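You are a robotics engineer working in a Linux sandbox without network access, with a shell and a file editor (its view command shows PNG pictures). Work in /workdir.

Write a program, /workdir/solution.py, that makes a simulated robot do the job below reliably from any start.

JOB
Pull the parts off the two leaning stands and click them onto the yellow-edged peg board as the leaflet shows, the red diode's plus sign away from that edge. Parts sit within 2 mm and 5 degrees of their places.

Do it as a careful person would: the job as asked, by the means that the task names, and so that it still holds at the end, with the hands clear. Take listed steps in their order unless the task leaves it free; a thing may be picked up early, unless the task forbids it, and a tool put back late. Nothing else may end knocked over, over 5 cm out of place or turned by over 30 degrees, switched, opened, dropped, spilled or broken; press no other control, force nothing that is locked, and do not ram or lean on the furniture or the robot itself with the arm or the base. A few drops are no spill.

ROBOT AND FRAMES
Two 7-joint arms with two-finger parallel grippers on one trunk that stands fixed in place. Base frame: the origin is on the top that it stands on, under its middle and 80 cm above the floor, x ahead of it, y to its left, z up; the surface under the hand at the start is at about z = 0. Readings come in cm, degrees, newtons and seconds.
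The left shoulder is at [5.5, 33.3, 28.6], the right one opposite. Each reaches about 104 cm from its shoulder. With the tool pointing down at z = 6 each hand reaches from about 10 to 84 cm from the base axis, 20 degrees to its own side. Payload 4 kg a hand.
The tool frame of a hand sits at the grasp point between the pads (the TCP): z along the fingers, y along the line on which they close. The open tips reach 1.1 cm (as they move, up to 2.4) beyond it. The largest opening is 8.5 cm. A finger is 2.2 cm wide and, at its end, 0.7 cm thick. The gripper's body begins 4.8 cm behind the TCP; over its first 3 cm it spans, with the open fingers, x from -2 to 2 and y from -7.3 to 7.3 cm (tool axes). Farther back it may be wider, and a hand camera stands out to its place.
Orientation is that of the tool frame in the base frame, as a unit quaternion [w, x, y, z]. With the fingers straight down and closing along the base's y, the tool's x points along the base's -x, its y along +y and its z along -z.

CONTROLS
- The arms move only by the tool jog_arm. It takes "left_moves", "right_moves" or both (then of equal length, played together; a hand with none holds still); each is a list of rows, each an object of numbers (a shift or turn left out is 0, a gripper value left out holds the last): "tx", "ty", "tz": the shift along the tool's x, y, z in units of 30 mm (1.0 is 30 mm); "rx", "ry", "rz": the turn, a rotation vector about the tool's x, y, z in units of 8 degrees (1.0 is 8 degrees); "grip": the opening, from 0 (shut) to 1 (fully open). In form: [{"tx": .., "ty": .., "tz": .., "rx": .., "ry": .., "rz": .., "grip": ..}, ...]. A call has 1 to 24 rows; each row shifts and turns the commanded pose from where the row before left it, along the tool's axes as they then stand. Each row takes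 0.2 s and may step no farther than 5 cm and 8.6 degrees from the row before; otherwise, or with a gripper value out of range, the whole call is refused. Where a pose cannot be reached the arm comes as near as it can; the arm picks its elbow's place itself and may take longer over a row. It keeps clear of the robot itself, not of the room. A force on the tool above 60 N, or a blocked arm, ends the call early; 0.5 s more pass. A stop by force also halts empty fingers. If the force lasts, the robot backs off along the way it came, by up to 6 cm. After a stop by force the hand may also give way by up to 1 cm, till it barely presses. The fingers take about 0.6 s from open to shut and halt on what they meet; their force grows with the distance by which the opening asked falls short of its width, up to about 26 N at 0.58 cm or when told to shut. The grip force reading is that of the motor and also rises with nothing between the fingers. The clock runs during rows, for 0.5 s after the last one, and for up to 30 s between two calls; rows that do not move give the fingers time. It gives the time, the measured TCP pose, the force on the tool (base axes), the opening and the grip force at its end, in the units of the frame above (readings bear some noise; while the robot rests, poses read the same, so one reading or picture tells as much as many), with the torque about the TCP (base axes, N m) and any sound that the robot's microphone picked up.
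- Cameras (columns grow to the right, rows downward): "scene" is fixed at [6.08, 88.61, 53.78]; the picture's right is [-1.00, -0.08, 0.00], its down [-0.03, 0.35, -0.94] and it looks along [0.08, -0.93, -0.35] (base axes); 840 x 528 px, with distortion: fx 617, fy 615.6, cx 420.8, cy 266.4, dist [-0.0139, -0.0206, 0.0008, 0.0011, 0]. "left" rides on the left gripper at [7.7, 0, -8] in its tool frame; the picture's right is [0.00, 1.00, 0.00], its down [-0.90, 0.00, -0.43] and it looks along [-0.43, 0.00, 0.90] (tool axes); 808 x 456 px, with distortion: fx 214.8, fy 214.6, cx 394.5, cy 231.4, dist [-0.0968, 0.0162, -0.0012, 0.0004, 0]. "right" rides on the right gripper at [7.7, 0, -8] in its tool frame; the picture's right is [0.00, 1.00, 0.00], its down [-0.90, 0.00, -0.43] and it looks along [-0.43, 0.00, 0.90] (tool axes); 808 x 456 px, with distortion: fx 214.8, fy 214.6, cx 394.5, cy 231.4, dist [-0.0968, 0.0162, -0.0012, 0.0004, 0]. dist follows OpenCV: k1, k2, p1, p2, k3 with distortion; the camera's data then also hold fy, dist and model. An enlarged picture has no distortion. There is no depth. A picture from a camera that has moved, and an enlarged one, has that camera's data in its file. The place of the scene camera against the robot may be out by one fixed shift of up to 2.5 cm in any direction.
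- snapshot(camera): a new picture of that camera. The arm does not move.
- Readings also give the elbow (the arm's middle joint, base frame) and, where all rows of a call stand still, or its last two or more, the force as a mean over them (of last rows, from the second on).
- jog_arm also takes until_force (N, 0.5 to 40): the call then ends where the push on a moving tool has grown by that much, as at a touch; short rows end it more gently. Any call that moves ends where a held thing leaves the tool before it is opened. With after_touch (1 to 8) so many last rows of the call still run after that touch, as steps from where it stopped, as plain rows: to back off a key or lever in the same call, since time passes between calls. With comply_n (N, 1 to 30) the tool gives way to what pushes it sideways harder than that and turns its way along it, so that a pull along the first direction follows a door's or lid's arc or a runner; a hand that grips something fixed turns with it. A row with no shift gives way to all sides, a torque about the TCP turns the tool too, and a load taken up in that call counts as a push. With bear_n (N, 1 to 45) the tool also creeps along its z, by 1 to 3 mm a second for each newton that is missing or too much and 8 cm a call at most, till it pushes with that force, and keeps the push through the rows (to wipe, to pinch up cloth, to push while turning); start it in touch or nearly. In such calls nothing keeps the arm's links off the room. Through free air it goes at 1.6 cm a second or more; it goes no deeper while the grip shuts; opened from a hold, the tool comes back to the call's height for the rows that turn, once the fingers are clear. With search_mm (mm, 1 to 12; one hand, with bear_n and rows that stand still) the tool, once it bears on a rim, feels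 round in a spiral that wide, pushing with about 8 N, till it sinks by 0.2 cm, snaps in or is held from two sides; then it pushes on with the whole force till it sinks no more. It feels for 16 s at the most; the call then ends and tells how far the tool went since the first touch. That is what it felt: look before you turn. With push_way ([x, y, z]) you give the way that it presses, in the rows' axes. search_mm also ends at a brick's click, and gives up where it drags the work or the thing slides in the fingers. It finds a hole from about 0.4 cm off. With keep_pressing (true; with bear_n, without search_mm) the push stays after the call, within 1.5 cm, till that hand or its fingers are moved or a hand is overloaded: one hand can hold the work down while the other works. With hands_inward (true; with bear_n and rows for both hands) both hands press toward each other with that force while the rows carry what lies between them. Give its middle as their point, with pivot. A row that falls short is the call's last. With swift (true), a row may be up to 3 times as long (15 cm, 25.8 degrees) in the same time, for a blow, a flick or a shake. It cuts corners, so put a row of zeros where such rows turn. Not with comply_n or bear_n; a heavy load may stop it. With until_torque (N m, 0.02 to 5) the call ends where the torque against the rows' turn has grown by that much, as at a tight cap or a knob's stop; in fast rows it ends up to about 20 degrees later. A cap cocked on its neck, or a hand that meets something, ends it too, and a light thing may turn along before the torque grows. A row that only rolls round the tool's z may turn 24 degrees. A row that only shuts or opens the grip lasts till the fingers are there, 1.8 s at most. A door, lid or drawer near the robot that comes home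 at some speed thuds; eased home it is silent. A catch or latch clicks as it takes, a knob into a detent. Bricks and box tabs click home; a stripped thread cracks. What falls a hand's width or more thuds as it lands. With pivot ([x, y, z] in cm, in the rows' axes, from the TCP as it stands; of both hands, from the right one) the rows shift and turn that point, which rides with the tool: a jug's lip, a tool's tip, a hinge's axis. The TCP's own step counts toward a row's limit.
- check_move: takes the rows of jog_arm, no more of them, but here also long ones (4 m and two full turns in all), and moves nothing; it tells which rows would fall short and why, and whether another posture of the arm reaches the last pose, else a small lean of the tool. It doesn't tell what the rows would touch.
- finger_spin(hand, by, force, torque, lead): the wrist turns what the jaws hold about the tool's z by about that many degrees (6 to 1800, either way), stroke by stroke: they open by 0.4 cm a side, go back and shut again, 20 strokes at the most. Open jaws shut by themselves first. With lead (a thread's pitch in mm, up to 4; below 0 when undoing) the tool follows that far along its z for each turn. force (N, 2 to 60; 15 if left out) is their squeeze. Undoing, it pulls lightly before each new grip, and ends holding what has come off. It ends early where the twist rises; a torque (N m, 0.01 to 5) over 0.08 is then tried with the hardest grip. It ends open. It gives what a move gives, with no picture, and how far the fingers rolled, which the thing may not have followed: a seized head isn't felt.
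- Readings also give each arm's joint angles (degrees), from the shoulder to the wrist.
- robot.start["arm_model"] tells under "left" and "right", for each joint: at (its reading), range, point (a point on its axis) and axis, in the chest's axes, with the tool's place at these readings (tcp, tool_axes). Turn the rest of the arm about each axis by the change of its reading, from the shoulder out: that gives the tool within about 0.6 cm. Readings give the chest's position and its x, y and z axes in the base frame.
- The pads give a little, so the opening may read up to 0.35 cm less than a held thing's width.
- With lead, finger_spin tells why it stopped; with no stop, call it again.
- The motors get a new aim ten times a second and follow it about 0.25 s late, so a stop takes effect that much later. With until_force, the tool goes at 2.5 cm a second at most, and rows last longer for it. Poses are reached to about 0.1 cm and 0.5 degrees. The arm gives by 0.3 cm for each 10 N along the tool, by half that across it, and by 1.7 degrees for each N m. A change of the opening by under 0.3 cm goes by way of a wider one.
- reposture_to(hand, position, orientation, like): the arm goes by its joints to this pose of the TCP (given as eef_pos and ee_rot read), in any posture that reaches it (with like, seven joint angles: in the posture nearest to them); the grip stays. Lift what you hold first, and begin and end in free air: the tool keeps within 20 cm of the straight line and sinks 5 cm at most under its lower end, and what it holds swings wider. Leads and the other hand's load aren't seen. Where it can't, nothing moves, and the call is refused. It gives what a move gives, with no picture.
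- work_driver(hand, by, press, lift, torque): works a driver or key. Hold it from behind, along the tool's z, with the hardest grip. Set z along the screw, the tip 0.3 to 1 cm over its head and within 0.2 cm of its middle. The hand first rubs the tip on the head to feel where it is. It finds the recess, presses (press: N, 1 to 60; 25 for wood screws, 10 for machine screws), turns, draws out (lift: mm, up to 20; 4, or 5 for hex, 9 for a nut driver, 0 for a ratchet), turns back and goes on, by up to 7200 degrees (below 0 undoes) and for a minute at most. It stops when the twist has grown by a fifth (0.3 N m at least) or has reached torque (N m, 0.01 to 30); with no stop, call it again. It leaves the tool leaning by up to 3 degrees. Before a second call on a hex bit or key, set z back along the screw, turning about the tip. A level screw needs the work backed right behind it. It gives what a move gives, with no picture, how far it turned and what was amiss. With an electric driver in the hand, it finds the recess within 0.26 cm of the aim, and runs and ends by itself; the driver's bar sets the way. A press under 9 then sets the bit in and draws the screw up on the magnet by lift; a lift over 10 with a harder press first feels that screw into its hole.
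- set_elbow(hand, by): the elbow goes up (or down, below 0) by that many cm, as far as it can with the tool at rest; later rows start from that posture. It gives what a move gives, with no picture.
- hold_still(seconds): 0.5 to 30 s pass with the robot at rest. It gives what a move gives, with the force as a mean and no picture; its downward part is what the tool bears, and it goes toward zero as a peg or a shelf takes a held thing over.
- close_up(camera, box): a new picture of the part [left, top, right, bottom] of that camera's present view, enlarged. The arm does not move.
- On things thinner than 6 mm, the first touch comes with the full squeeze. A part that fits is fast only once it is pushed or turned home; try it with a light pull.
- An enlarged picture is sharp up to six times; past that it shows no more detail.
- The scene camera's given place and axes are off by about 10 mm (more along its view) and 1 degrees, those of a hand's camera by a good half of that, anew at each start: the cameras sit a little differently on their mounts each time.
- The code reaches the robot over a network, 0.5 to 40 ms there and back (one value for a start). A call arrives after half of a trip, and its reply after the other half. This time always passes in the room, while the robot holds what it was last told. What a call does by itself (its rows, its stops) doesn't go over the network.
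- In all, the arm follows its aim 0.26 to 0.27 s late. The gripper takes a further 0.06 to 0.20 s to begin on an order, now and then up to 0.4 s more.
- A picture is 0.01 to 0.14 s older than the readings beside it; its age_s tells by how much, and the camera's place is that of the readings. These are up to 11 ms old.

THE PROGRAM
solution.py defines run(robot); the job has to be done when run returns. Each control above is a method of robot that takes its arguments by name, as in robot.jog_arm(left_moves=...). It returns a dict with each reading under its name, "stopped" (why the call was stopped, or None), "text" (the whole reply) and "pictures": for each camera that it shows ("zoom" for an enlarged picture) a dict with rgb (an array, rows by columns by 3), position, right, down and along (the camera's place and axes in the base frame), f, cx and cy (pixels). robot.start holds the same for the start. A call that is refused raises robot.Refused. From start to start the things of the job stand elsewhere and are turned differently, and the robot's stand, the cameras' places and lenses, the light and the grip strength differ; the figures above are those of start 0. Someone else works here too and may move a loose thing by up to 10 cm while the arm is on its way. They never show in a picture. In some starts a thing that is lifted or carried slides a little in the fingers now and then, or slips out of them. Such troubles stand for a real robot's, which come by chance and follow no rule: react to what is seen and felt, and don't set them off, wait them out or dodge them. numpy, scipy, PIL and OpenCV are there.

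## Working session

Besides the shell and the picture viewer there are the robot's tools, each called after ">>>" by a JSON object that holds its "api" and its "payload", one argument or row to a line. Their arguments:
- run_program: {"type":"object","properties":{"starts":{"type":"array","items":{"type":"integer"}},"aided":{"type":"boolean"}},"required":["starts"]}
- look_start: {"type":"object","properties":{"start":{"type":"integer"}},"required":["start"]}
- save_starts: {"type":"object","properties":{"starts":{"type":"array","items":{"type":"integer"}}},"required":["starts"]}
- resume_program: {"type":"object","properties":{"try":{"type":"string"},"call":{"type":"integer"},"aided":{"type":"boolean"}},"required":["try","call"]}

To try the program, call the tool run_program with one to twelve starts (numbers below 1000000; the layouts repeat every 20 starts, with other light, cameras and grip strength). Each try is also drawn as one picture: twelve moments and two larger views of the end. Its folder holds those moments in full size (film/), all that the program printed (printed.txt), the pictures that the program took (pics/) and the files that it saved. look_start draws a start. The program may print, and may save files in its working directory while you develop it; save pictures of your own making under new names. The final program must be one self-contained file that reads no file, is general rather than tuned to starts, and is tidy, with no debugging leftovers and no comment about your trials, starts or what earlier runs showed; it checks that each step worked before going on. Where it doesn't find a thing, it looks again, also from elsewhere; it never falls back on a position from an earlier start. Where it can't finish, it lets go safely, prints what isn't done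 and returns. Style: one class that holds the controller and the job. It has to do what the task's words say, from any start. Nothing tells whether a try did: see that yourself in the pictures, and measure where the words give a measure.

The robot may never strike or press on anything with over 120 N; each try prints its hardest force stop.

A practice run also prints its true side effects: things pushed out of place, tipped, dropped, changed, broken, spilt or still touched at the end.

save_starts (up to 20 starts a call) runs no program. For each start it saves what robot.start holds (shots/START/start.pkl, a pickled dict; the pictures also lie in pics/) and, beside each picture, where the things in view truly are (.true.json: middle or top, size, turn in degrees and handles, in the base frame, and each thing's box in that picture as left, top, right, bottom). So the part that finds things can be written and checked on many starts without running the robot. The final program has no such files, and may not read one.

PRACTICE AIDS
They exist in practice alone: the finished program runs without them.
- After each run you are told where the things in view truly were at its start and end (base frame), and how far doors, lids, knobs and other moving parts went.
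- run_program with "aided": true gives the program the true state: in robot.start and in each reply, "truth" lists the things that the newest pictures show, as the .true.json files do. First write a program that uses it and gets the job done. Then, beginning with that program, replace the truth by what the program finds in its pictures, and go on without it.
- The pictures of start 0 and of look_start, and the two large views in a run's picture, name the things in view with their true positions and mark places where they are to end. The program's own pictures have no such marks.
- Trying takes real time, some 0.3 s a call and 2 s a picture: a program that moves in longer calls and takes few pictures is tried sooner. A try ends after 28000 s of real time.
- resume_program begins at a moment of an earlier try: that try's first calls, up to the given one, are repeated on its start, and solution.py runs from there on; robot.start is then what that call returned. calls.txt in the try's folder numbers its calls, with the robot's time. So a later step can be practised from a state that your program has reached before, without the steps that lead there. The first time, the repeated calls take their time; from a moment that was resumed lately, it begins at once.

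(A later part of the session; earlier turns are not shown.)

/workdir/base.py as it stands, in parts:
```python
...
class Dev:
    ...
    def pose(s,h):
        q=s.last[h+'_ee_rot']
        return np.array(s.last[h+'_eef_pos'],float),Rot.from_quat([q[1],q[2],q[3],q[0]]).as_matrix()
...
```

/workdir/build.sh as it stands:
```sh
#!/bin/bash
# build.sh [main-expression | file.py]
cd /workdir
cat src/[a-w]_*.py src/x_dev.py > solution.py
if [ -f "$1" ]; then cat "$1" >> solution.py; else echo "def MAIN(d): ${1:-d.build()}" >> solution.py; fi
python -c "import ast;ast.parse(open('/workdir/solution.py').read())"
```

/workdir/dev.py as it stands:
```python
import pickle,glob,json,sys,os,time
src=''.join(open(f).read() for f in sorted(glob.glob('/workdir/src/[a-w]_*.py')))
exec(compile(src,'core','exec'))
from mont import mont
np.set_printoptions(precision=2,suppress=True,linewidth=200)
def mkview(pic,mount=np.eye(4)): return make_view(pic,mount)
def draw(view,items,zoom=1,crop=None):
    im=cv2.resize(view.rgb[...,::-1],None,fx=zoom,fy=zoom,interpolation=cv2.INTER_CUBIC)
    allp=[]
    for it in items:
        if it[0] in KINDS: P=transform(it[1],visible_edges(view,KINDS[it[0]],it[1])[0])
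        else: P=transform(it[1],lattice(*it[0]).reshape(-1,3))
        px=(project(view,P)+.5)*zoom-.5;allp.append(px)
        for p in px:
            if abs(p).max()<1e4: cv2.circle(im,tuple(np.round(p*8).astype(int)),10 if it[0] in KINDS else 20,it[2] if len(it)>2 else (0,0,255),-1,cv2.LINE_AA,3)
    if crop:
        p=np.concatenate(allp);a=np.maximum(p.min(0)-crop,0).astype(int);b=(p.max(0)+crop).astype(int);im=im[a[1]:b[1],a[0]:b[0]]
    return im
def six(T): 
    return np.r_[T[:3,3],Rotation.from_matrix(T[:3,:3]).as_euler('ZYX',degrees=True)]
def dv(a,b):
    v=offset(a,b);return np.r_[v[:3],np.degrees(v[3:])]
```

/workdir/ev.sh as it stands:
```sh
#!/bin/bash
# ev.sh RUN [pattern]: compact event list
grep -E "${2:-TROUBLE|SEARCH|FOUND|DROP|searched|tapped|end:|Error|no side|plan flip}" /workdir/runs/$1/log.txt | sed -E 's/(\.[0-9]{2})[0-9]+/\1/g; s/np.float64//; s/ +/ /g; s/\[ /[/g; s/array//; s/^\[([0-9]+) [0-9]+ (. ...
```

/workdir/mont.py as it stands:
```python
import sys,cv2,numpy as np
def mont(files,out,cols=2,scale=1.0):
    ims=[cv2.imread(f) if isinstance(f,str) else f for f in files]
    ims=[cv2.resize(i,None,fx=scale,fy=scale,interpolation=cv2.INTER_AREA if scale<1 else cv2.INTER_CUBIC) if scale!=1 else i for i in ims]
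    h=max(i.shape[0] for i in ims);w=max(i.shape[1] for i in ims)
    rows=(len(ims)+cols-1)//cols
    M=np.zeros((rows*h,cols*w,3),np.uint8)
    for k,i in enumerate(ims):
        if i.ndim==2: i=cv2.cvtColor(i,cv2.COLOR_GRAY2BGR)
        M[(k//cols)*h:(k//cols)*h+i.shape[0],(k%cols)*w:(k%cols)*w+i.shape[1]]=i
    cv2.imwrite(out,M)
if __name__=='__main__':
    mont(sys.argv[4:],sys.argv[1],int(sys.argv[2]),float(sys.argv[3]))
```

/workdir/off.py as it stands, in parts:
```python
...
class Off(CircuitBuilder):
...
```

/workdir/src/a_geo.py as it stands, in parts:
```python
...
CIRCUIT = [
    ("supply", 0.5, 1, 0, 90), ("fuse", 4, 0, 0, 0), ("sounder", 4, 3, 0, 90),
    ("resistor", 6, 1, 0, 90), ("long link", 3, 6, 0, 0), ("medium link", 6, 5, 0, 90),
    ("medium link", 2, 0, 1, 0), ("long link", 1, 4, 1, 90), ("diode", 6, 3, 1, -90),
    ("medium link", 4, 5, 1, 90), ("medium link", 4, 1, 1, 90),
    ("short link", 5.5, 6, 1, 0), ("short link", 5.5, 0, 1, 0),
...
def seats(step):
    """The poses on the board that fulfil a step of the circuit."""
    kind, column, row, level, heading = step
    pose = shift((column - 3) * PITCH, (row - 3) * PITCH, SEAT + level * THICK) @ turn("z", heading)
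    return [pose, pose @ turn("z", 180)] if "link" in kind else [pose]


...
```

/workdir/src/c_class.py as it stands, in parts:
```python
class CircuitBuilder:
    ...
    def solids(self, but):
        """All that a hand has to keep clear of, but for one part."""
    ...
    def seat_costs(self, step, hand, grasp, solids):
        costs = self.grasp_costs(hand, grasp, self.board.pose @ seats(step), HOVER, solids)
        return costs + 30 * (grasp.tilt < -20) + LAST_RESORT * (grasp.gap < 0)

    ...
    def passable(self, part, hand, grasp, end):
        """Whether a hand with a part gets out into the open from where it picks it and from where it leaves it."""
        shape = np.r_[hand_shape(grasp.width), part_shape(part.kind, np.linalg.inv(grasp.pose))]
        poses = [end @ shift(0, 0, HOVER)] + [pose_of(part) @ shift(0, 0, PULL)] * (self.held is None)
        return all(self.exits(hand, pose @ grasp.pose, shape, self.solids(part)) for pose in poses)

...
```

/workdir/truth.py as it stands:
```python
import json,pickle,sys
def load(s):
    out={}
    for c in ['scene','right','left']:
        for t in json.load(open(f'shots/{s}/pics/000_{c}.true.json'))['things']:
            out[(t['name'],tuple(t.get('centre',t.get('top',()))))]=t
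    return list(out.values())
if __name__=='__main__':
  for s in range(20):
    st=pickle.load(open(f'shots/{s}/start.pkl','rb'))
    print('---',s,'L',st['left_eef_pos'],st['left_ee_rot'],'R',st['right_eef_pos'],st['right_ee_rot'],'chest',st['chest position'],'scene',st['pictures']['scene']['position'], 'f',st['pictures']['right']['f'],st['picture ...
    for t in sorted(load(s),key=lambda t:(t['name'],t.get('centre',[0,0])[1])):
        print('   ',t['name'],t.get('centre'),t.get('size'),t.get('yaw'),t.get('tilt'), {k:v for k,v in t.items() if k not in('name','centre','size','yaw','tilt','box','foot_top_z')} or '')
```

>>> {"api": "run_program", "payload": {
  "starts": [75,76,77,78,79,80],
  "aided": true
}}

```text
start 75: the program ran to its end; ended at 1238 s after 691 calls; force stops 0; side effects: none; picture: runs/031_start75/film.png
truly, at the start (base frame, cm): yellow-edged peg board middle [22.5, 31.3, 0.8], turned -90.0 degrees; supply block middle [19.6, 55.7, 5.4], turned -95.0 degrees; fuse card middle [19.2, 45.9, 4.8], turned -5.0 degrees; sounder card middle [31.2, 56.1, 13.5], turned -5.0 degrees; resistor card middle [30.7, 50.5, 13.5], turned -5.0 degrees; long link middle [26.1, 15.1, 6.5], turned 8.0 degrees; medium link middle [34.8, 16.3, 13.4], turned 8.0 degrees; diode card middle [30.2, 44.9, 13.5], turned -5.0 degrees; long link middle [26.9, 9.5, 6.5], turned 8.0 degrees; medium link middle [35.6, 10.7, 13.4], turned 8.0 degrees; medium link middle [25.5, 3.7, 4.8], turned 8.0 degrees; medium link middle [36.4, 5.2, 13.4], turned 8.0 degrees; short link middle [25.0, 48.2, 9.1], turned -5.0 degrees; short link middle [30.9, 4.4, 9.1], turned 8.0 degrees; module stand middle [25.6, 51.0, 7.8], turned -95.0 degrees;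 three-stud link middle [42.5, 68.0, 0.9], turned -93.0 degrees
truly, at the end (base frame, cm): yellow-edged peg board middle [22.5, 31.3, 0.8], turned -90.0 degrees; supply block middle [17.2, 38.3, 2.5], turned -90.0 degrees; fuse card middle [14.4, 28.5, 1.7], turned -90.0 degrees; sounder card middle [22.8, 28.5, 1.8], turned 0.0 degrees; resistor card middle [17.2, 22.9, 1.8], turned 0.0 degrees; long link middle [26.1, 15.1, 6.5], turned 8.0 degrees; medium link middle [34.8, 16.3, 13.4], turned 8.0 degrees; diode card middle [30.2, 44.9, 13.5], turned -5.0 degrees; long link middle [25.5, -9.2, 1.7], turned -102.0 degrees; medium link middle [35.6, 10.7, 13.4], turned 8.0 degrees; medium link middle [25.5, 3.7, 4.8], turned 8.0 degrees; medium link middle [36.4, 5.2, 13.4], turned 8.0 degrees; short link middle [25.0, 48.2, 9.1], turned -5.0 degrees; short link middle [30.9, 4.4, 9.1], turned 8.0 degrees; fan middle [23.5, 75.6, 4.0], turned to -0.0 degrees (shut 0.0, open 360.0); three-stud link middle [20.7, 67.2, 1.6], turned -90.0 degrees
truly, parts that move: fan turns from 0 (shut) to 360 (open) degrees: -0 at the start, -0 to -0 on the way, -0 at the end; speed knob turns from 0 (shut) to 180 (open) degrees: -0 at the start, -0 to -0 on the way, -0 at the end
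Stopped: the long link is nowhere to be seen. Not on the board: long link, medium link, medium link, long link, diode, medium link, medium link, short link, short link.

start 76: the program ran to its end; ended at 2284 s after 1581 calls; force stops 0; side effects: none; picture: runs/031_start76/film.png
truly, at the start (base frame, cm): yellow-edged peg board middle [34.7, 7.4, 0.8], turned -92.0 degrees; supply block middle [21.8, 33.3, 5.4], turned -94.0 degrees; fuse card middle [21.7, 23.5, 4.8], turned -4.0 degrees; sounder card middle [33.4, 34.0, 13.5], turned -4.0 degrees; resistor card middle [33.0, 28.4, 13.5], turned -4.0 degrees; long link middle [34.0, -8.2, 6.5], turned 0.0 degrees; medium link middle [42.8, -8.2, 13.4], turned 0.0 degrees; diode card middle [32.7, 22.8, 13.5], turned -4.0 degrees; long link middle [34.0, -13.8, 6.5], turned 0.0 degrees; medium link middle [42.8, -13.8, 13.4], turned 0.0 degrees; medium link middle [31.8, -19.4, 4.8], turned 0.0 degrees; medium link middle [42.8, -19.4, 13.4], turned 0.0 degrees; short link middle [27.4, 25.9, 9.1], turned -4.0 degrees; short link middle [37.3, -19.4, 9.1], turned 0.0 degrees; link stand middle [37.7, -13.8, 7.8], turned -90.0 degrees; module stand middle [27.9, 28.7, 7.8], turned -94.0 degrees
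truly, at the end (base frame, cm): yellow-edged peg board middle [34.8, 7.5, 0.8], turned -92.0 degrees; supply block middle [29.7, 14.7, 2.5], turned -94.0 degrees; fuse card middle [26.6, 5.0, 1.7], turned -93.0 degrees; sounder card middle [35.0, 4.6, 1.8], turned -2.0 degrees; resistor card middle [29.2, -0.7, 1.8], turned -2.0 degrees; long link middle [38.1, 12.9, 2.4], turned 178.0 degrees; medium link middle [29.4, 4.9, 2.4], turned 178.0 degrees; diode card middle [34.8, -0.9, 2.5], turned 178.0 degrees; long link middle [43.5, 7.1, 1.7], turned 88.0 degrees; medium link middle [40.6, 4.4, 2.4], turned 178.0 degrees; medium link middle [26.8, 10.6, 2.4], turned 88.0 degrees; medium link middle [40.4, -1.2, 1.7], turned 177.0 degrees; short link middle [26.4, 0.8, 2.4], turned 88.0 degrees; short link middle [43.2, 0.1, 2.4], turned -92.0 degrees; battery block middle [27.9, 63.2, 1.6], turned -90.0 degrees; fan switch module middle [25.1, 59.0, 1.6], turned -90.0 degrees
truly, parts that move: fan turns from 0 (shut) to 360 (open) degrees: -0 at the start, -0 to -0 on the way, -0 at the end; fan switch slides from 0 (shut) to 6 (open) mm: 0 at the start, 0 to 0 on the way, 0 at the end

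start 77: the program ran to its end; ended at 1780 s after 1210 calls; force stops 0; side effects: none; picture: runs/031_start77/film.png
truly, at the start (base frame, cm): yellow-edged peg board middle [30.5, 5.0, 0.8], turned -92.0 degrees; supply block middle [20.0, 29.8, 5.4], turned -84.0 degrees; fuse card middle [21.5, 20.1, 4.8], turned 6.0 degrees; sounder card middle [31.3, 32.4, 13.5], turned 6.0 degrees; resistor card middle [31.9, 26.8, 13.5], turned 6.0 degrees; long link middle [32.5, -10.2, 6.5], turned 3.0 degrees; medium link middle [41.3, -9.7, 13.4], turned 3.0 degrees; diode card middle [32.5, 21.2, 13.5], turned 6.0 degrees; long link middle [32.8, -15.8, 6.5], turned 3.0 degrees; medium link middle [41.6, -15.3, 13.4], turned 3.0 degrees; medium link middle [30.9, -21.5, 4.8], turned 3.0 degrees; medium link middle [41.9, -20.9, 13.4], turned 3.0 degrees; short link middle [26.7, 23.5, 9.1], turned 6.0 degrees; short link middle [36.4, -21.2, 9.1], turned 3.0 degrees; module stand middle [26.8, 26.3, 7.8], turned -84.0 degrees; leaflet middle [60.4, 9.6, 13.3], turned -91.0 degrees
truly, at the end (base frame, cm): yellow-edged peg board middle [30.4, 4.9, 0.8], turned -92.0 degrees; supply block middle [25.4, 12.1, 2.5], turned -92.0 degrees; fuse card middle [22.3, 2.4, 1.7], turned -92.0 degrees; sounder card middle [30.7, 2.1, 1.8], turned -2.0 degrees; resistor card middle [24.9, -3.3, 1.8], turned -2.0 degrees; long link middle [33.7, 10.4, 2.4], turned 178.0 degrees; medium link middle [22.4, 8.0, 2.4], turned 88.0 degrees; diode card middle [30.5, -3.5, 2.5], turned 178.0 degrees; long link middle [39.1, 4.6, 1.7], turned 88.0 degrees; medium link middle [36.3, 1.9, 2.4], turned -2.0 degrees; medium link middle [36.1, -3.7, 1.7], turned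 -2.0 degrees; medium link middle [41.9, -20.9, 13.4], turned 3.0 degrees; short link middle [26.7, 23.4, 9.1], turned 6.0 degrees; short link middle [36.4, -21.2, 9.1], turned 3.0 degrees; battery block middle [27.9, 63.2, 1.6], turned -90.0 degrees; fan switch module middle [25.1, 59.0, 1.6], turned -90.0 degrees
truly, parts that move: fan switch slides from 0 (shut) to 6 (open) mm: 0 at the start, 0 to 0 on the way, 0 at the end; supply switch turns from -12 (shut) to 12 (open) degrees: 12 at the start, 12 to 12 on the way, 12 at the end
Stopped: the medium link could not be put on (no medium link can be brought to its seat). Not on the board: medium link, short link, short link.

start 78: the program ran to its end; ended at 1952 s after 1345 calls; force stops 0; side effects: none; picture: runs/031_start78/film.png
truly, at the start (base frame, cm): yellow-edged peg board middle [32.1, 5.4, 0.8], turned -93.0 degrees; supply block middle [24.4, 31.8, 5.4], turned -97.0 degrees; fuse card middle [23.7, 22.1, 4.8], turned -7.0 degrees; sounder card middle [35.9, 31.8, 13.5], turned -7.0 degrees; resistor card middle [35.2, 26.3, 13.5], turned -7.0 degrees; long link middle [27.4, -9.5, 6.5], turned 5.0 degrees; medium link middle [36.1, -8.8, 13.4], turned 5.0 degrees; diode card middle [34.6, 20.7, 13.5], turned -7.0 degrees; long link middle [27.8, -15.1, 6.5], turned 5.0 degrees; medium link middle [36.6, -14.4, 13.4], turned 5.0 degrees; medium link middle [26.1, -20.8, 4.8], turned 5.0 degrees; medium link middle [37.1, -19.9, 13.4], turned 5.0 degrees; short link middle [29.5, 24.2, 9.1], turned -7.0 degrees; short link middle [31.6, -20.4, 9.1], turned 5.0 degrees; link stand middle [31.5, -14.8, 7.8], turned -85.0 degrees; module stand middle [30.2, 26.9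, 7.8], turned -97.0 degrees
truly, at the end (base frame, cm): yellow-edged peg board middle [32.0, 5.4, 0.8], turned -93.0 degrees; supply block middle [27.1, 12.6, 2.5], turned -93.0 degrees; fuse card middle [23.8, 3.0, 1.7], turned -93.0 degrees; sounder card middle [32.1, 2.5, 1.8], turned -3.0 degrees; resistor card middle [26.2, -2.7, 1.8], turned -3.0 degrees; long link middle [35.4, 10.8, 2.4], turned 177.0 degrees; medium link middle [26.6, 2.9, 2.4], turned 177.0 degrees; diode card middle [31.8, -3.0, 2.5], turned 177.0 degrees; long link middle [40.7, 4.9, 1.7], turned 87.0 degrees; medium link middle [37.7, 2.2, 2.4], turned 177.0 degrees; medium link middle [24.1, 8.6, 2.4], turned -93.0 degrees; short link middle [23.5, -1.2, 2.4], turned 87.0 degrees; short link middle [40.3, -2.1, 2.4], turned -94.0 degrees; battery block middle [27.9, 63.2, 1.6], turned -90.0 degrees; fan switch module middle [25.1, 59.0, 1.6], turned -90.0 degrees; three-stud link middle [30.7, 59.0, 1.6], turned -90.0 degrees
truly, parts that move: fan switch slides from 0 (shut) to 6 (open) mm: 0 at the start, 0 to 0 on the way, 0 at the end

start 79: the program ran to its end; ended at 2331 s after 1532 calls; force stops 0; side effects: none; picture: runs/031_start79/film.png
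truly, at the start (base frame, cm): yellow-edged peg board middle [32.5, 6.3, 0.8], turned -90.0 degrees; supply block middle [26.1, 30.4, 5.4], turned -90.0 degrees; fuse card middle [26.6, 20.6, 4.8], turned 0.0 degrees; sounder card middle [37.6, 31.7, 13.5], turned 0.0 degrees; resistor card middle [37.6, 26.1, 13.5], turned 0.0 degrees; long link middle [18.3, -7.7, 6.5], turned -1.0 degrees; medium link middle [27.1, -7.8, 13.4], turned -1.0 degrees; diode card middle [37.6, 20.5, 13.5], turned 0.0 degrees; long link middle [18.2, -13.3, 6.5], turned -1.0 degrees; medium link middle [27.1, -13.4, 13.4], turned -1.0 degrees; medium link middle [16.0, -18.9, 4.8], turned -1.0 degrees; medium link middle [27.0, -19.0, 13.4], turned -1.0 degrees; short link middle [32.1, 23.4, 9.1], turned 0.0 degrees; short link middle [21.5, -19.0, 9.1], turned -1.0 degrees; three-stud link middle [52.5, 43.0, 0.9], turned -93.0 degrees; resistor module middle [57.0, 43.5, 1.0], turned -85.0 degrees
truly, at the end (base frame, cm): yellow-edged peg board middle [32.5, 6.3, 0.8], turned -90.0 degrees; supply block middle [27.2, 13.3, 2.5], turned -90.0 degrees; fuse card middle [24.4, 3.5, 1.7], turned -90.0 degrees; sounder card middle [32.8, 3.5, 1.8], turned 0.0 degrees; resistor card middle [27.2, -2.1, 1.8], turned 0.0 degrees; long link middle [41.2, 6.4, 1.7], turned 90.0 degrees; medium link middle [38.4, 3.6, 2.4], turned 180.0 degrees; diode card middle [32.8, -2.1, 2.5], turned -179.0 degrees; long link middle [35.6, 12.0, 2.4], turned -180.0 degrees; medium link middle [24.4, 9.1, 2.4], turned 90.0 degrees; medium link middle [27.2, 3.5, 2.4], turned -180.0 degrees; medium link middle [38.4, -2.0, 1.7], turned -180.0 degrees; short link middle [24.4, -0.7, 2.4], turned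 90.0 degrees; short link middle [41.2, -0.6, 2.4], turned -90.0 degrees; battery block middle [27.9, 63.2, 1.6], turned -90.0 degrees; fan switch module middle [25.1, 59.0, 1.6], turned -90.0 degrees
truly, parts that move: fan switch slides from 0 (shut) to 6 (open) mm: 0 at the start, 0 to 0 on the way, 0 at the end

start 80: the program ran to its end; ended at 804 s after 412 calls; force stops 0; side effects: link2 was pushed out of place; link2 was pushed out of place; picture: runs/031_start80/film.png
truly, at the start (base frame, cm): yellow-edged peg board middle [33.6, 6.7, 0.8], turned -91.0 degrees; supply block middle [17.5, 31.2, 5.4], turned -93.0 degrees; fuse card middle [17.4, 21.4, 4.8], turned -3.0 degrees; sounder card middle [29.0, 32.0, 13.5], turned -3.0 degrees; resistor card middle [28.7, 26.4, 13.5], turned -3.0 degrees; long link middle [23.9, -7.6, 6.5], turned -2.0 degrees; medium link middle [32.7, -8.0, 13.4], turned -2.0 degrees; diode card middle [28.4, 20.8, 13.5], turned -3.0 degrees; long link middle [23.7, -13.2, 6.5], turned -2.0 degrees; medium link middle [32.5, -13.6, 13.4], turned -2.0 degrees; medium link middle [21.2, -18.7, 4.8], turned -2.0 degrees; medium link middle [32.3, -19.2, 13.4], turned -2.0 degrees; short link middle [23.1, 23.9, 9.1], turned -3.0 degrees; short link middle [26.8, -19.0, 9.1], turned -2.0 degrees; link stand middle [27.4, -13.4, 7.8], turned -92.0 degrees; leaflet middle [60.3, 5.8, 13.3], turned -90.0 degrees
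truly, at the end (base frame, cm): yellow-edged peg board middle [33.6, 6.7, 0.8], turned -91.0 degrees; supply block middle [28.5, 13.8, 2.5], turned -91.0 degrees; fuse card middle [46.3, -26.5, 1.4], turned -108.0 degrees; sounder card middle [29.0, 32.0, 13.5], turned -3.0 degrees; resistor card middle [28.7, 26.4, 13.5], turned -3.0 degrees; long link middle [23.9, -7.6, 6.5], turned -2.0 degrees; medium link middle [32.7, -8.0, 13.4], turned -2.0 degrees; diode card middle [28.4, 20.8, 13.5], turned -3.0 degrees; long link middle [23.7, -13.2, 6.5], turned -2.0 degrees; medium link middle [32.5, -13.6, 13.4], turned -2.0 degrees; medium link middle [21.2, -18.7, 4.8], turned -2.0 degrees; medium link middle [32.3, -19.2, 13.4], turned -2.0 degrees; short link middle [23.1, 23.9, 9.1], turned -3.0 degrees; short link middle [26.8, -19.0, 9.1], turned -2.0 degrees; fan switch middle [25.1, 59.3, 2.4], slid to 0.0 (shut 0.0, open 0.6); battery block middle [27.9, 63.2, 1.6], turned -90.0 degrees
truly, parts that move: fan switch slides from 0 (shut) to 6 (open) mm: 0 at the start, 0 to 0 on the way, 0 at the end
Stopped: the fuse is nowhere to be seen. Not on the board: fuse, sounder, resistor, long link, medium link, medium link, long link, diode, medium link, medium link, short link, short link.
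```

```bash
cd /workdir; for s in 031_start75 031_start77 031_start80; do echo == $s; ./ev.sh $s 'TROUBLE|SEARCH|FOUND|DROP|searched|tapped|end:|Error|no side|plan flip|handover' 140 | tail -32; done
```

```text
== 031_start75
137r handover 180 [37.94 0.73 40.01 -178.67 0.12 -83.69] None 0
163r DROP flipped fuse [21.47 26.98 2.44 134.96 -0.09 -0.37]
179r SEARCH fuse 0.67 180 [21.24 26.9 1.65 134.83 -0.95 -5.22]
195r FOUND 0.82 180 [21.33 26.98 1.68 134.68 -0.28 -30.54] ('true', ([0.04, -0.01, 0.02]), -45.0, 162)
195r plan flip 15 right (90, 0, 0)
219l handover 0 [38.02 -0.19 39.89 -0.04 0.35 -85.76] None 0
266r TROUBLE RuntimeError('the fuse has slipped out of the fingers')
287r SEARCH fuse 0.87 180 [36.6 31.5 0.32 -86.65 -0.53 -11.68]
303r FOUND 1.0 0 [36.66 31.53 0.02 -86.56 0.35 0.14] ('true', ([0.03, 0.04, 0.48]), -87.0, 0)
361r handover 0 [38.01 0.4 39.99 177.47 -0.35 -90.15] 0.01 -2.68
365r TROUBLE RuntimeError('the sounder is not where it was')
368l PRELUDE TROUBLE the sounder is not where it was
481l PRELUDE TROUBLE the long link has slipped out of the fingers
501l SEARCH long link 0.23 90 [42.4 15.38 17.94 90.39 -3.13 -31.85]
516l SEARCH long link 0 None None
531l SEARCH long link 0.14 90 [35.08 39.77 16.93 -89.6 3.51 64.68]
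547l SEARCH long link 0.18 90 [38.49 20.07 16.14 -96.99 -1.9 46.92]
570l SEARCH long link 0.0 0 [31.95 33.5 4.81 -108.78 -68.34 46.85]
586l SEARCH long link 0.15 90 [28.13 25.61 9.96 63.51 -38.02 -72.22]
606r SEARCH long link 0 None None
621r SEARCH long link 0.19 90 [37.31 23.22 14.9 -92.86 4.6 65.11]
636r SEARCH long link 0.0 0 [31.38 29.09 3. -89.97 2.52 19.59]
652r SEARCH long link 0.19 90 [37.73 20.1 16.58 73.03 6.55 -56.07]
670r SEARCH long link 0.0 0 [32.88 27.82 2.32 -77.2 -17.59 26.69]
687r SEARCH long link 0.12 90 [39.66 26.29 18.59 -88.44 6.24 49.9 ]
691r end: real 1764 s, lowest elbow 47 {'reposture_to': 217.0, 'snapshot': 36.6, 'close_up': 148.6, 'check_move': 202.7, 'jog_arm': 762.0, '
== 031_start77
316l handover 180 [38.16 -0.62 39.95 0.09 0.03 -90.21] 0.16 -2.53
341l DROP flipped sounder [10. -4.1 1.05 150. 0. 0. ]
355l SEARCH sounder 0.79 180 [10.33 -4.26 0.6 148.17 0.1 10.38]
370l FOUND 0.75 180 [10.38 -4.23 0.36 -31.73 0.35 -0.96] ('true', ([-0.08, -0.02, 0.14]), -32.0, 180)
370l plan flip 1 left (180, 0, 0)
392r handover 0 [38.02 0.66 40.01 -1.37 0.25 89.1 ] -0.02 2.67
501r handover 180 [38.05 0.42 40.03 178.59 -0.31 -89.74] -0.04 2.65
530r DROP flipped long link [10. 7.92 0.4 120. 0. 0. ]
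545r SEARCH long link 0.93 0 [10.22 7.56 0.27 -59.85 0.09 -5.08]
560r FOUND 0.91 180 [10.23 7.57 0.25 120.16 -0.01 5.64] ('true', ([-0. , -0.05, 0.26]), -60.0, 180)
560r plan flip 0 right (180, 0, 0)
583l handover 0 [38.04 -0.57 39.97 0.92 -0.26 -90.22] 0.02 -2.67
680l DROP side medium link [10. -1.14 1.25 60. 0. 88. ]
710l SEARCH medium link 0.80 90 [10.52 -1.46 0.05 59.84 0.53 0.91]
726l FOUND 0.85 90 [10.56 -1.51 0.07 59.92 0.7 -2.59] ('true', ([-0.03, 0.03, 0.63]), 60.0, 90)
726l plan flip 30 left (90, 0, -12)
749r handover 0 [38.01 0.88 40.43 0.46 -0.51 51.5 ] None 0
825r DROP side medium link [15. 16.98 1.25 -90. 0. 88. ]
841r SEARCH medium link 0.86 0 [13.42 16.82 0.31 85.78 -1.1 -4.09]
855r FOUND 0.85 180 [13.36 16.82 0.26 85.88 -0.69 3.36] ('true', ([-0.01, -0.03, 0.24]), -94.0, 180)
855r plan flip 0 right (180, 0, 0)
878l handover 0 [37.86 -0.72 39.95 0.8 -0.07 -90.09] -0.12 2.57
986l handover 180 [38.03 -0.51 39.96 -179.57 -0.3 90.16] -0.06 2.63
1011l DROP flipped diode [15. -4.09 1.05 -60. 0. 0. ]
1025l SEARCH diode 0.75 180 [14.91 -4.2 0.56 -60.66 0.24 -11.81]
1041l FOUND 0.72 180 [14.96 -4.13 0.35 -60.79 0.12 -0.21] ('true', ([-0.05, -0.04, 0.15]), 119.0, 180)
1041l plan flip 0 left (180, 0, 0)
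1064r handover 0 [38.18 0.72 40. -0.7 0.28 90.77] 0.13 -2.56
1117r no side
1151l TROUBLE RuntimeError('no medium link can be brought to its seat')
1160l TROUBLE RuntimeError('no medium link can be brought to its seat')
1210l end: real 2638 s, lowest elbow 45 {'reposture_to': 400.2, 'snapshot': 73.6, 'close_up': 240.4, 'check_move': 187.4, 'jog_arm': 1370.3,
== 031_start80
82r TROUBLE RuntimeError('the supply has slipped out of the fingers')
101r SEARCH supply 0.91 0 [19.7 6.77 0.53 -1. -7.44 0.54]
117r FOUND 0.95 0 [19.69 6.77 0.49 -1.05 -7.57 0.37] ('true', ([0.08, 0.03, 1.31]), -91.0, 8)
178r PRELUDE TROUBLE the fuse has slipped out of the fingers
202r SEARCH fuse 0.43 180 [33.15 -19.36 0.32 176.15 2.55 3.81]
217r SEARCH fuse 0.37 0 [24.28 4.01 0.84 -91.89 0.81 24.39]
233r SEARCH fuse 0.42 180 [23.46 16.92 0.35 1.17 -9.05 -34.35]
249r SEARCH fuse 0.26 180 [24.76 -26.65 7.97 -40.13 -41.28 -2.42]
265r SEARCH fuse 0.54 180 [20.41 16.99 0.12 179.55 0.8 -45.19]
282r SEARCH fuse 0.51 180 [46.76 16.85 -0.11 -0.16 -0.13 2.37]
303l SEARCH fuse 0.55 180 [33.15 -19.33 0.33 -2.58 -2.85 15.4 ]
332l SEARCH fuse 0.40 180 [29.32 20.67 0.29 -3.25 -1.38 16.84]
354l SEARCH fuse 0.38 180 [35.07 16.59 17.77 -91.36 -1.2 55.72]
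378l SEARCH fuse 0.45 0 [22.96 -0.03 0.94 89.42 -2.02 39.21]
393l SEARCH fuse 0.54 180 [15.22 16.82 0.01 -0.15 -0.92 1.87]
407l SEARCH fuse 0.48 180 [47.57 16.99 -0.29 -179.85 0.05 4.79]
412l end: real 1073 s, lowest elbow 50 {'reposture_to': 82.3, 'snapshot': 29.5, 'close_up': 97.4, 'check_move': 167.2, 'jog_arm': 381.4, 'se
```

```bash
cd /workdir; ls -la runs/031_start77 | head -20; grep -E " plan |mount|no side" runs/031_start77/log.txt | sed -E 's/ +/ /g' | cut -c1-170 | tail -24; cat off.py; cat t4.py
```

```text
total 208152
drwxr-xr-x  4 agent agent      4096 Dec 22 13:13 .
drwxr-xr-x 76 agent agent      4096 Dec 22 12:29 ..
-rw-r--r--  1 agent agent     26176 Jan  1  1970 calls.txt
drwxr-xr-x  2 agent agent      4096 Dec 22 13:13 film
-rw-r--r--  1 agent agent   1400937 Jan  1  1970 film.png
-rw-r--r--  1 agent agent 211531067 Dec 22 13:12 log.pkl
-rw-r--r--  1 agent agent     50960 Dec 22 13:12 log.txt
drwxr-xr-x  2 agent agent     20480 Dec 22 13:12 pics
-rw-r--r--  1 agent agent       145 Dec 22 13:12 printed.txt
-rw-r--r--  1 agent agent     81673 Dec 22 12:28 solution.py
[75 113 r] mount [ 0.02 0.37 0.5 -0.07 -0.38 -0.19] [ 30.81 4.97 1.09 -91.95 0.04 0.03]
[75 113 r] plan ('supply', 0.5, 1, 0, 90) 59 right (0, 2, 46) [ 20.86 29.82 4.42 6.07 -38.17 0.02] 
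[216 327 l] plan flip 0 left (180, 0, 0)
[252 388 r] plan ('fuse', 4, 0, 0, 0) 92 right (0, np.float64(2.468307757432794), 0) [ 37.82 0.75 39.86 -179.88 -0.26 -90.21] [ 15. 10.88 0. -120. 0. 0. ]
[262 403 r] plan ('fuse', 4, 0, 0, 0) 0 right (0, 0, 0) [ 15. 10.88 0. -120. 0. 0. ] 
[370 562 l] plan flip 1 left (180, 0, 0)
[405 621 r] plan ('sounder', 4, 3, 0, 90) 92 right (180, np.float64(2.670378309930169), 0) [38.09 0.62 40.02 -1.62 0.24 89.16] [15. 7.9 0. 90. 0. 0. ]
[415 636 r] plan ('sounder', 4, 3, 0, 90) 0 right (180, 0, 0) [15. 7.9 0. 90. 0. 0. ] 
[442 669 r] plan ('resistor', 6, 1, 0, 90) 3 right (180, 0, 0) [ 32.14 26.76 13.02 5.79 -37.83 0.33] 
[560 859 r] plan flip 0 right (180, 0, 0)
[599 926 l] plan ('long link', 3, 6, 0, 0) 102 left (0, np.float64(-2.671075700594831), 0) [ 38.04 -0.58 39.96 -179.17 0.26 90.42] [ 17.5 -7.08 0. 120. 0. 0. ]
[609 942 l] plan ('long link', 3, 6, 0, 0) 0 left (0, 0, 0) [ 17.5 -7.08 0. 120. 0. 0. ] 
[726 1103 l] plan flip 30 left (90, 0, -12)
[762 1162 r] plan ('medium link', 6, 5, 0, 90) 135 right (180, 0, 0) [38.05 0.82 40.47 0.23 -0.74 51.46] [15. 13.86 0. 60. 0. 0. ]
[772 1176 r] plan ('medium link', 6, 5, 0, 90) 33 right (180, -2.8, 12) [15. 13.86 0. 60. 0. 0. ] 
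[855 1297 r] plan flip 0 right (180, 0, 0)
[891 1360 l] plan ('medium link', 2, 0, 1, 0) 104 left (0, np.float64(2.579711711907028), 0) [ 37.92 -0.63 39.96 -178.51 0.02 90.17] [15. -1.02 0. 60. 0. 0. ]
[902 1376 l] plan ('medium link', 2, 0, 1, 0) 3 left (0, 0, 0) [15. -1.02 0. 60. 0. 0. ] 
[928 1406 l] plan ('long link', 1, 4, 1, 90) 2 left (0, 0, 0) [ 32.84 -10.17 6.19 2.79 -38.31 0.72] 
[1041 1575 l] plan flip 0 left (180, 0, 0)
[1078 1637 r] plan ('diode', 6, 3, 1, -90) 92 right (0, np.float64(-2.5623911592306756), 0) [ 38.21 0.72 40.03 179.44 -0.29 -90.77] [ 15. 7.91 0. -90. 0. 0. ]
[1088 1652 r] plan ('diode', 6, 3, 1, -90) 1 right (0, 0, 0) [ 15. 7.91 0. -90. 0. 0. ] 
[1117 1686 r] no side
[1117 1686 r] plan ('medium link', 4, 5, 1, 90) 32 left (180, -2.8, 0) [ 41.99 -15.32 13.02 3.02 -38. 0.08] 
from t4 import *
import truth
class Stub:
    Refused=KeyError
    def __init__(s,start): s.start=start
class Off(CircuitBuilder):
    def __init__(s,n):
        st=pickle.load(open(f'shots/{n}/start.pkl','rb'));super().__init__(Stub(st));s.out=[];s.state=dict(st)
        t=truth.load(n);g=lambda n:[x for x in t if x['name']==n]
        b=g('yellow-edged peg board')[0];s.board.pose=shift(*b['centre'][:2],1.08)@turn('z',b['yaw'])@shift(0,.35,0)
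        ll=sorted(g('long link'),key=lambda x:x['centre'][1])[0];r=g('resistor card')[0]
        s.stands=[Record(pose=shift(*x['centre'][:2],8.6)@turn('z',x['yaw'])@shift(dx,0,0)@turn('z',-90)@turn('x',38),holes=STAND_HOLES) for x,dx in((ll,3.75),(r,-5.05))]
        lf=g('leaflet');L=shift(*lf[0]['centre'][:2],0)@turn('z',lf[0]['yaw']) if lf else shift(max(b['centre'][0]+26,53),b['centre'][1],0)@turn('z',-90)
        s.leaflet=L@shift(0,-9.65,0)@turn('x',62)
        s.parts=[Record(name=n,kind=KINDS[n],plate=s.stands[si],place=src_place(c,r),fast=False,lost=False) for n,si,c,r in SRC]
        s.hands=HANDS;s.len=0;s.hubs=0;s.high=0
    def note(s,*a):
        if a[0]=='plan': s.cost=a[2]
        if a[0]=='TROUBLE': s.out.append('TROUBLE %s'%a[1])
    def find_board(s): return True
    def at(s,T):
        s.aims[s.hand]=T;s.state[s.hand+'_joint angles']=joint_angles(s.shoulders[s.hand],T[None])[0]
    def tool(s,hand=None):
        return s.aims[hand or s.hand] if hasattr(s,'aims') else super().tool(hand)
    def reposture(s,g):
        s.at(g)
        if s.held: s.out.append('HUB!')
    def follow(s,goal):
        for legs in s.routes(s.aims[s.hand],goal):
            if s.held: s.high=max(s.high,max(l[:,2,3].max() for l in legs))
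            s.at(goal);return True
        s.out.append('(nf)');return False
    def creep(s,goal,*a,**k): s.at(goal);return True
    def set_opening(s,o): s.openings[s.hand]=o
    def holding(s): return True
    def check_part(s,p): return True
    def check_grip(s,v): return True
    def zoom(s,*a): return None
    def refit(s,*a): return True
    def settle(s,g): s.at(g)
    def press_on(s,step):
        c=s.creep
        def creep(goal,*a,**k): s.snapped=True;return c(goal)
        s.creep=creep;super().press_on(step);s.creep=c
    def plan(s,step):
        part,hand,g,site=super().plan(step)
        s.out.append('%s:%s%s%d%s=%d%s'%(step[0][:3],hand[0],'L' if g.lengthwise else '',g.tilt,'o' if g.cost-max(.5*g.tilt,-1.2*g.tilt)>20 else '',s.cost,'' if site is None else '>T(%d,%d)'%tuple(site[:2,3])))
        return part,hand,g,site
if __name__=='__main__':
  for n in map(int,sys.argv[1:]):
    t=time.time();o=Off(n)
    try:
        for step in CIRCUIT: o.do_step(step)
    except RuntimeError as e: o.out.append('FAIL '+str(e))
    print(n,' '.join(o.out),'high %.0f'%o.high,'%.0fs'%(time.time()-t),flush=True)
from dev import *
def loadrun(r):
    L=pickle.load(open(glob.glob(f'/workdir/runs/{r}/log.pkl')[0],'rb'))
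    L['views']=[Record(**v,grey=v['rgb'].mean(2,dtype=np.float32),tones={}) for v in L['views']]
    return L
SRC=[('supply',1,.5,1),('fuse',1,4,1),('short link',1,3,3.5),('sounder',1,0,6),('resistor',1,2,6),('diode',1,4,6),('long link',0,0,2),('long link',0,2,2),('medium link',0,4,1),('short link',0,4,3.5),('medium link',0,0,6),('medium link',0,2,6),('medium link',0,4,6)]
def src_place(c,r): return shift((c-2)*PITCH,(r-3.5)*PITCH,SEAT)@turn('z',90)
def standviews(pat='021_*'):
    for r in sorted(glob.glob('/workdir/runs/'+pat)):
        L=loadrun(os.path.basename(r))
        for v in [v for v in L['views'] if v.tag=='survey'][:-1]:
            for S in L['stands']:
                c=project(v,S[None,:3,3])[0]
                if np.abs(c-[404,228]).max()<130:
                    f=find_plate(v,S,STAND_HOLES)
                    if f: yield r[-7:],v,f.pose,int(S[1,3]>L['board'][1,3])
```

```bash
cd /workdir; cat dev.py | head -20; cat > t17.py <<'E'
from off import *
L=pickle.load(open('runs/031_start77/log.pkl','rb'))
pickle.dump({k:L[k] for k in('board','stands','leaflet','start')},open('s77.pkl','wb'))
E
python t17.py; cat > t17.py <<'E'
from off import *
L=pickle.load(open('s77.pkl','rb'))
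o=Off(17);o.board.pose=L['board'];o.leaflet=L['leaflet']
print(six(o.leaflet),[six(s) for s in L['stands']],[six(s.pose) for s in o.stands])
for s in o.stands: s.pose=min(L['stands'],key=lambda p:np.linalg.norm(p-s.pose))
keep=[2,9,12]
rest=[p for i,p in enumerate(o.parts) if i not in keep]
for st in CIRCUIT[:10]:
    p=[p for p in rest if p.name==st[0] and not p.fast][0];p.plate=o.board;p.place=seats(st)[0];p.fast=True
step=CIRCUIT[10]
picks=o.picks(step[0],o.solids(None))
for c,part,h,g in picks: print(round(c),h,g.key,o.seat_costs(step,h,g,o.solids(part)).round(), o.passable(part,h,g,o.board.pose@seats(step)[0]))
E
./build.sh; python t17.py; df -h /workdir | tail -1
```

```text
import pickle,glob,json,sys,os,time
src=''.join(open(f).read() for f in sorted(glob.glob('/workdir/src/[a-w]_*.py')))
exec(compile(src,'core','exec'))
from mont import mont
np.set_printoptions(precision=2,suppress=True,linewidth=200)
def mkview(pic,mount=np.eye(4)): return make_view(pic,mount)
def draw(view,items,zoom=1,crop=None):
    im=cv2.resize(view.rgb[...,::-1],None,fx=zoom,fy=zoom,interpolation=cv2.INTER_CUBIC)
    allp=[]
    for it in items:
        if it[0] in KINDS: P=transform(it[1],visible_edges(view,KINDS[it[0]],it[1])[0])
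        else: P=transform(it[1],lattice(*it[0]).reshape(-1,3))
        px=(project(view,P)+.5)*zoom-.5;allp.append(px)
        for p in px:
            if abs(p).max()<1e4: cv2.circle(im,tuple(np.round(p*8).astype(int)),10 if it[0] in KINDS else 20,it[2] if len(it)>2 else (0,0,255),-1,cv2.LINE_AA,3)
    if crop:
        p=np.concatenate(allp);a=np.maximum(p.min(0)-crop,0).astype(int);b=(p.max(0)+crop).astype(int);im=im[a[1]:b[1],a[0]:b[0]]
    return im
def six(T): 
    return np.r_[T[:3,3],Rotation.from_matrix(T[:3,:3]).as_euler('ZYX',degrees=True)]
[  41.87    4.96    0.   -108.      0.     62.  ] [array([ 26.72,  26.19,   8.7 , -84.01,   0.36,  37.96]), array([ 36.59, -15.6 ,   8.66, -86.92,   0.09,  38.31])] [array([ 36.54, -15.6 ,   8.6 , -87.  ,   0.  ,  38.  ]), array([ 26.88,  26.27,   8.6 , -84.  ,   0.  ,  38.  ])]
/dev/vda        252G  4.4G   77G   6% /
```

```bash
cd /workdir; ls -la runs/*/log.pkl | awk '{print $5,$9}' | tail -40; cat > t18.py <<'E'
from t4 import *
os.makedirs('lf',exist_ok=True)
for f in sorted(glob.glob('runs/*/log.pkl')):
    r=f.split('/')[1]
    if os.path.exists('lf/%s.pkl'%r): continue
    try: L=pickle.load(open(f,'rb'))
    except Exception as e: print(r,e);continue
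    if not isinstance(L,dict) or 'leaflet' not in L or L['leaflet'] is None: continue
    V=[v for v in L['views'] if v['tag'] in('calibrate','find_stand','view_stand','find_board','survey') ]
    pickle.dump(dict(views=V,mounts=L['mounts'],board=L['board'],stands=L['stands'],leaflet=L['leaflet'],start=L.get('start')),open('lf/%s.pkl'%r,'wb'))
    print(r,len(V),six(L['leaflet'])[[0,1,3]],six(L['board'])[[0,1,3]])
E
python t18.py
```

```text
13241836 runs/005_start12/log.pkl
23178125 runs/008_start13/log.pkl
13244350 runs/011_start13/log.pkl
2652332 runs/012_start19/log.pkl
4414070 runs/014_start12/log.pkl
22094249 runs/020_start12/log.pkl
8838950 runs/020_start14/log.pkl
25404698 runs/021_start0/log.pkl
29818279 runs/021_start1/log.pkl
28717522 runs/021_start15/log.pkl
26508143 runs/021_start4/log.pkl
25404698 runs/021_start7/log.pkl
25404698 runs/021_start9/log.pkl
3575271 runs/023_start13/log.pkl
38122042 runs/024_start21/log.pkl
45608663 runs/030_start62/log.pkl
33428668 runs/030_start63/log.pkl
50016154 runs/030_start65/log.pkl
34527475 runs/030_start66/log.pkl
51109096 runs/030_start70/log.pkl
53315908 runs/030_start74/log.pkl
125213770 runs/031_start75/log.pkl
241338029 runs/031_start76/log.pkl
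211531067 runs/031_start77/log.pkl
204847756 runs/031_start78/log.pkl
235805143 runs/031_start79/log.pkl
89823686 runs/031_start80/log.pkl
020_start12 20 [ 50.7    9.41 -82.  ] [ 36.2    9.41 -91.81]
021_start0 23 [ 50.46   6.67 -88.  ] [ 33.91   6.59 -90.56]
021_start1 27 [ 52.58  36.54 -90.  ] [ 36.65  36.59 -88.51]
021_start15 26 [ 42.69  31.21 -90.  ] [ 22.72  31.36 -89.86]
021_start4 24 [  42.91   25.54 -104.  ] [22.84 25.49 94.73]
021_start7 23 [ 47.92   6.96 -96.  ] [27.83  6.96 -8.4 ]
021_start9 23 [ 48.51   5.99 -90.  ] [ 32.98   6.06 -86.35]
024_start21 27 [ 52.57  36.48 -90.  ] [ 36.59  36.48 -88.95]
030_start62 28 [ 51.16   6.46 -90.  ] [ 29.66   6.42 -89.64]
030_start63 23 [ 47.86  32.32 -96.  ] [ 31.47  32.33 -96.12]
030_start65 27 [ 53.6    6.25 -90.  ] [ 37.11   6.17 -83.92]
030_start66 24 [ 49.66   5.94 -87.  ] [ 30.78   5.99 -86.23]
030_start70 39 [ 51.07   6.75 -87.  ] [ 30.56   6.68 -90.76]
030_start74 41 [ 44.78  30.7  -87.  ] [ 31.17  30.69 -90.44]
031_start75 29 [ 42.84  31.21 -90.  ] [ 22.63  31.18 -89.74]
031_start76 39 [ 51.05   7.45 -84.  ] [ 35.08   7.52 -92.05]
031_start77 54 [  41.87    4.96 -108.  ] [ 30.79   4.9  -91.8 ]
031_start78 38 [ 43.31   5.4  -69.  ] [ 32.29   5.24 -93.67]
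031_start79 30 [ 50.26   6.35 -84.  ] [ 32.93   6.33 -89.74]
031_start80 27 [ 51.01   6.65 -90.  ] [ 33.92   6.6  -91.21]
```

```bash
cd /workdir; rm runs/031*/log.pkl runs/030*/log.pkl; cat truth.py; cat mont.py; python - <<'E'
import truth
for n in range(20):
    t=truth.load(n);print(n,[(x['centre'],x['yaw'],x.get('size')) for x in t if x['name']=='leaflet'])
E
cat > t19.py <<'E'
from t4 import *
def lf(r):
    L=pickle.load(open('lf/%s.pkl'%r,'rb'))
    L['views']=[Record(**v,grey=v['rgb'].mean(2,dtype=np.float32),tones={}) for v in L['views']]
    W=[v for v in L['views'] if v.tag=='calibrate' and v.hand=='left' and len(v.dist)>2 and abs(v.dist[0])>0.01][-4:]
    for v in W: v.pose=v.stated@L['mounts']['left']
    L['wide']=W
    return L
if __name__=='__main__':
    ims=[]
    for r in('031_start77','031_start78'):
        L=lf(r);ims+=[v.rgb[...,::-1] for v in L['wide']];print(len(L['wide']))
    cv2.imwrite('v/a.png',np.vstack([np.hstack([cv2.resize(i,None,fx=.6,fy=.6,interpolation=cv2.INTER_AREA) for i in ims[k:k+4]]) for k in(0,4)]))
E
python t19.py
```

```text
import json,pickle,sys
def load(s):
    out={}
    for c in ['scene','right','left']:
        for t in json.load(open(f'shots/{s}/pics/000_{c}.true.json'))['things']:
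            out[(t['name'],tuple(t.get('centre',t.get('top',()))))]=t
    return list(out.values())
if __name__=='__main__':
  for s in range(20):
    st=pickle.load(open(f'shots/{s}/start.pkl','rb'))
    print('---',s,'L',st['left_eef_pos'],st['left_ee_rot'],'R',st['right_eef_pos'],st['right_ee_rot'],'chest',st['chest position'],'scene',st['pictures']['scene']['position'], 'f',st['pictures']['right']['f'],st['pictures']['left']['f'])
    for t in sorted(load(s),key=lambda t:(t['name'],t.get('centre',[0,0])[1])):
        print('   ',t['name'],t.get('centre'),t.get('size'),t.get('yaw'),t.get('tilt'), {k:v for k,v in t.items() if k not in('name','centre','size','yaw','tilt','box','foot_top_z')} or '')
import sys,cv2,numpy as np
def mont(files,out,cols=2,scale=1.0):
    ims=[cv2.imread(f) if isinstance(f,str) else f for f in files]
    ims=[cv2.resize(i,None,fx=scale,fy=scale,interpolation=cv2.INTER_AREA if scale<1 else cv2.INTER_CUBIC) if scale!=1 else i for i in ims]
    h=max(i.shape[0] for i in ims);w=max(i.shape[1] for i in ims)
    rows=(len(ims)+cols-1)//cols
    M=np.zeros((rows*h,cols*w,3),np.uint8)
    for k,i in enumerate(ims):
        if i.ndim==2: i=cv2.cvtColor(i,cv2.COLOR_GRAY2BGR)
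        M[(k//cols)*h:(k//cols)*h+i.shape[0],(k%cols)*w:(k%cols)*w+i.shape[1]]=i
    cv2.imwrite(out,M)
if __name__=='__main__':
    mont(sys.argv[4:],sys.argv[1],int(sys.argv[2]),float(sys.argv[3]))
0 [([60.3, 5.8, 13.3], -90.0, [42.0, 19.3, 26.5])]
1 []
2 [([60.8, 9.2, 13.3], -92.0, [42.0, 19.3, 26.5])]
3 []
4 []
5 [([63.1, 3.5, 13.3], -90.0, [42.0, 19.3, 26.5])]
6 []
7 [([57.4, 3.0, 13.3], -97.0, [42.0, 19.3, 26.5])]
8 []
9 []
10 []
11 []
12 [([61.1, 5.3, 13.3], -83.0, [42.0, 19.3, 26.5])]
13 []
14 []
15 [([52.6, 31.3, 13.3], -90.0, [42.0, 19.3, 26.5])]
16 []
17 []
18 []
19 [([61.2, 6.3, 13.3], -89.0, [42.0, 19.3, 26.5])]
4
4
```

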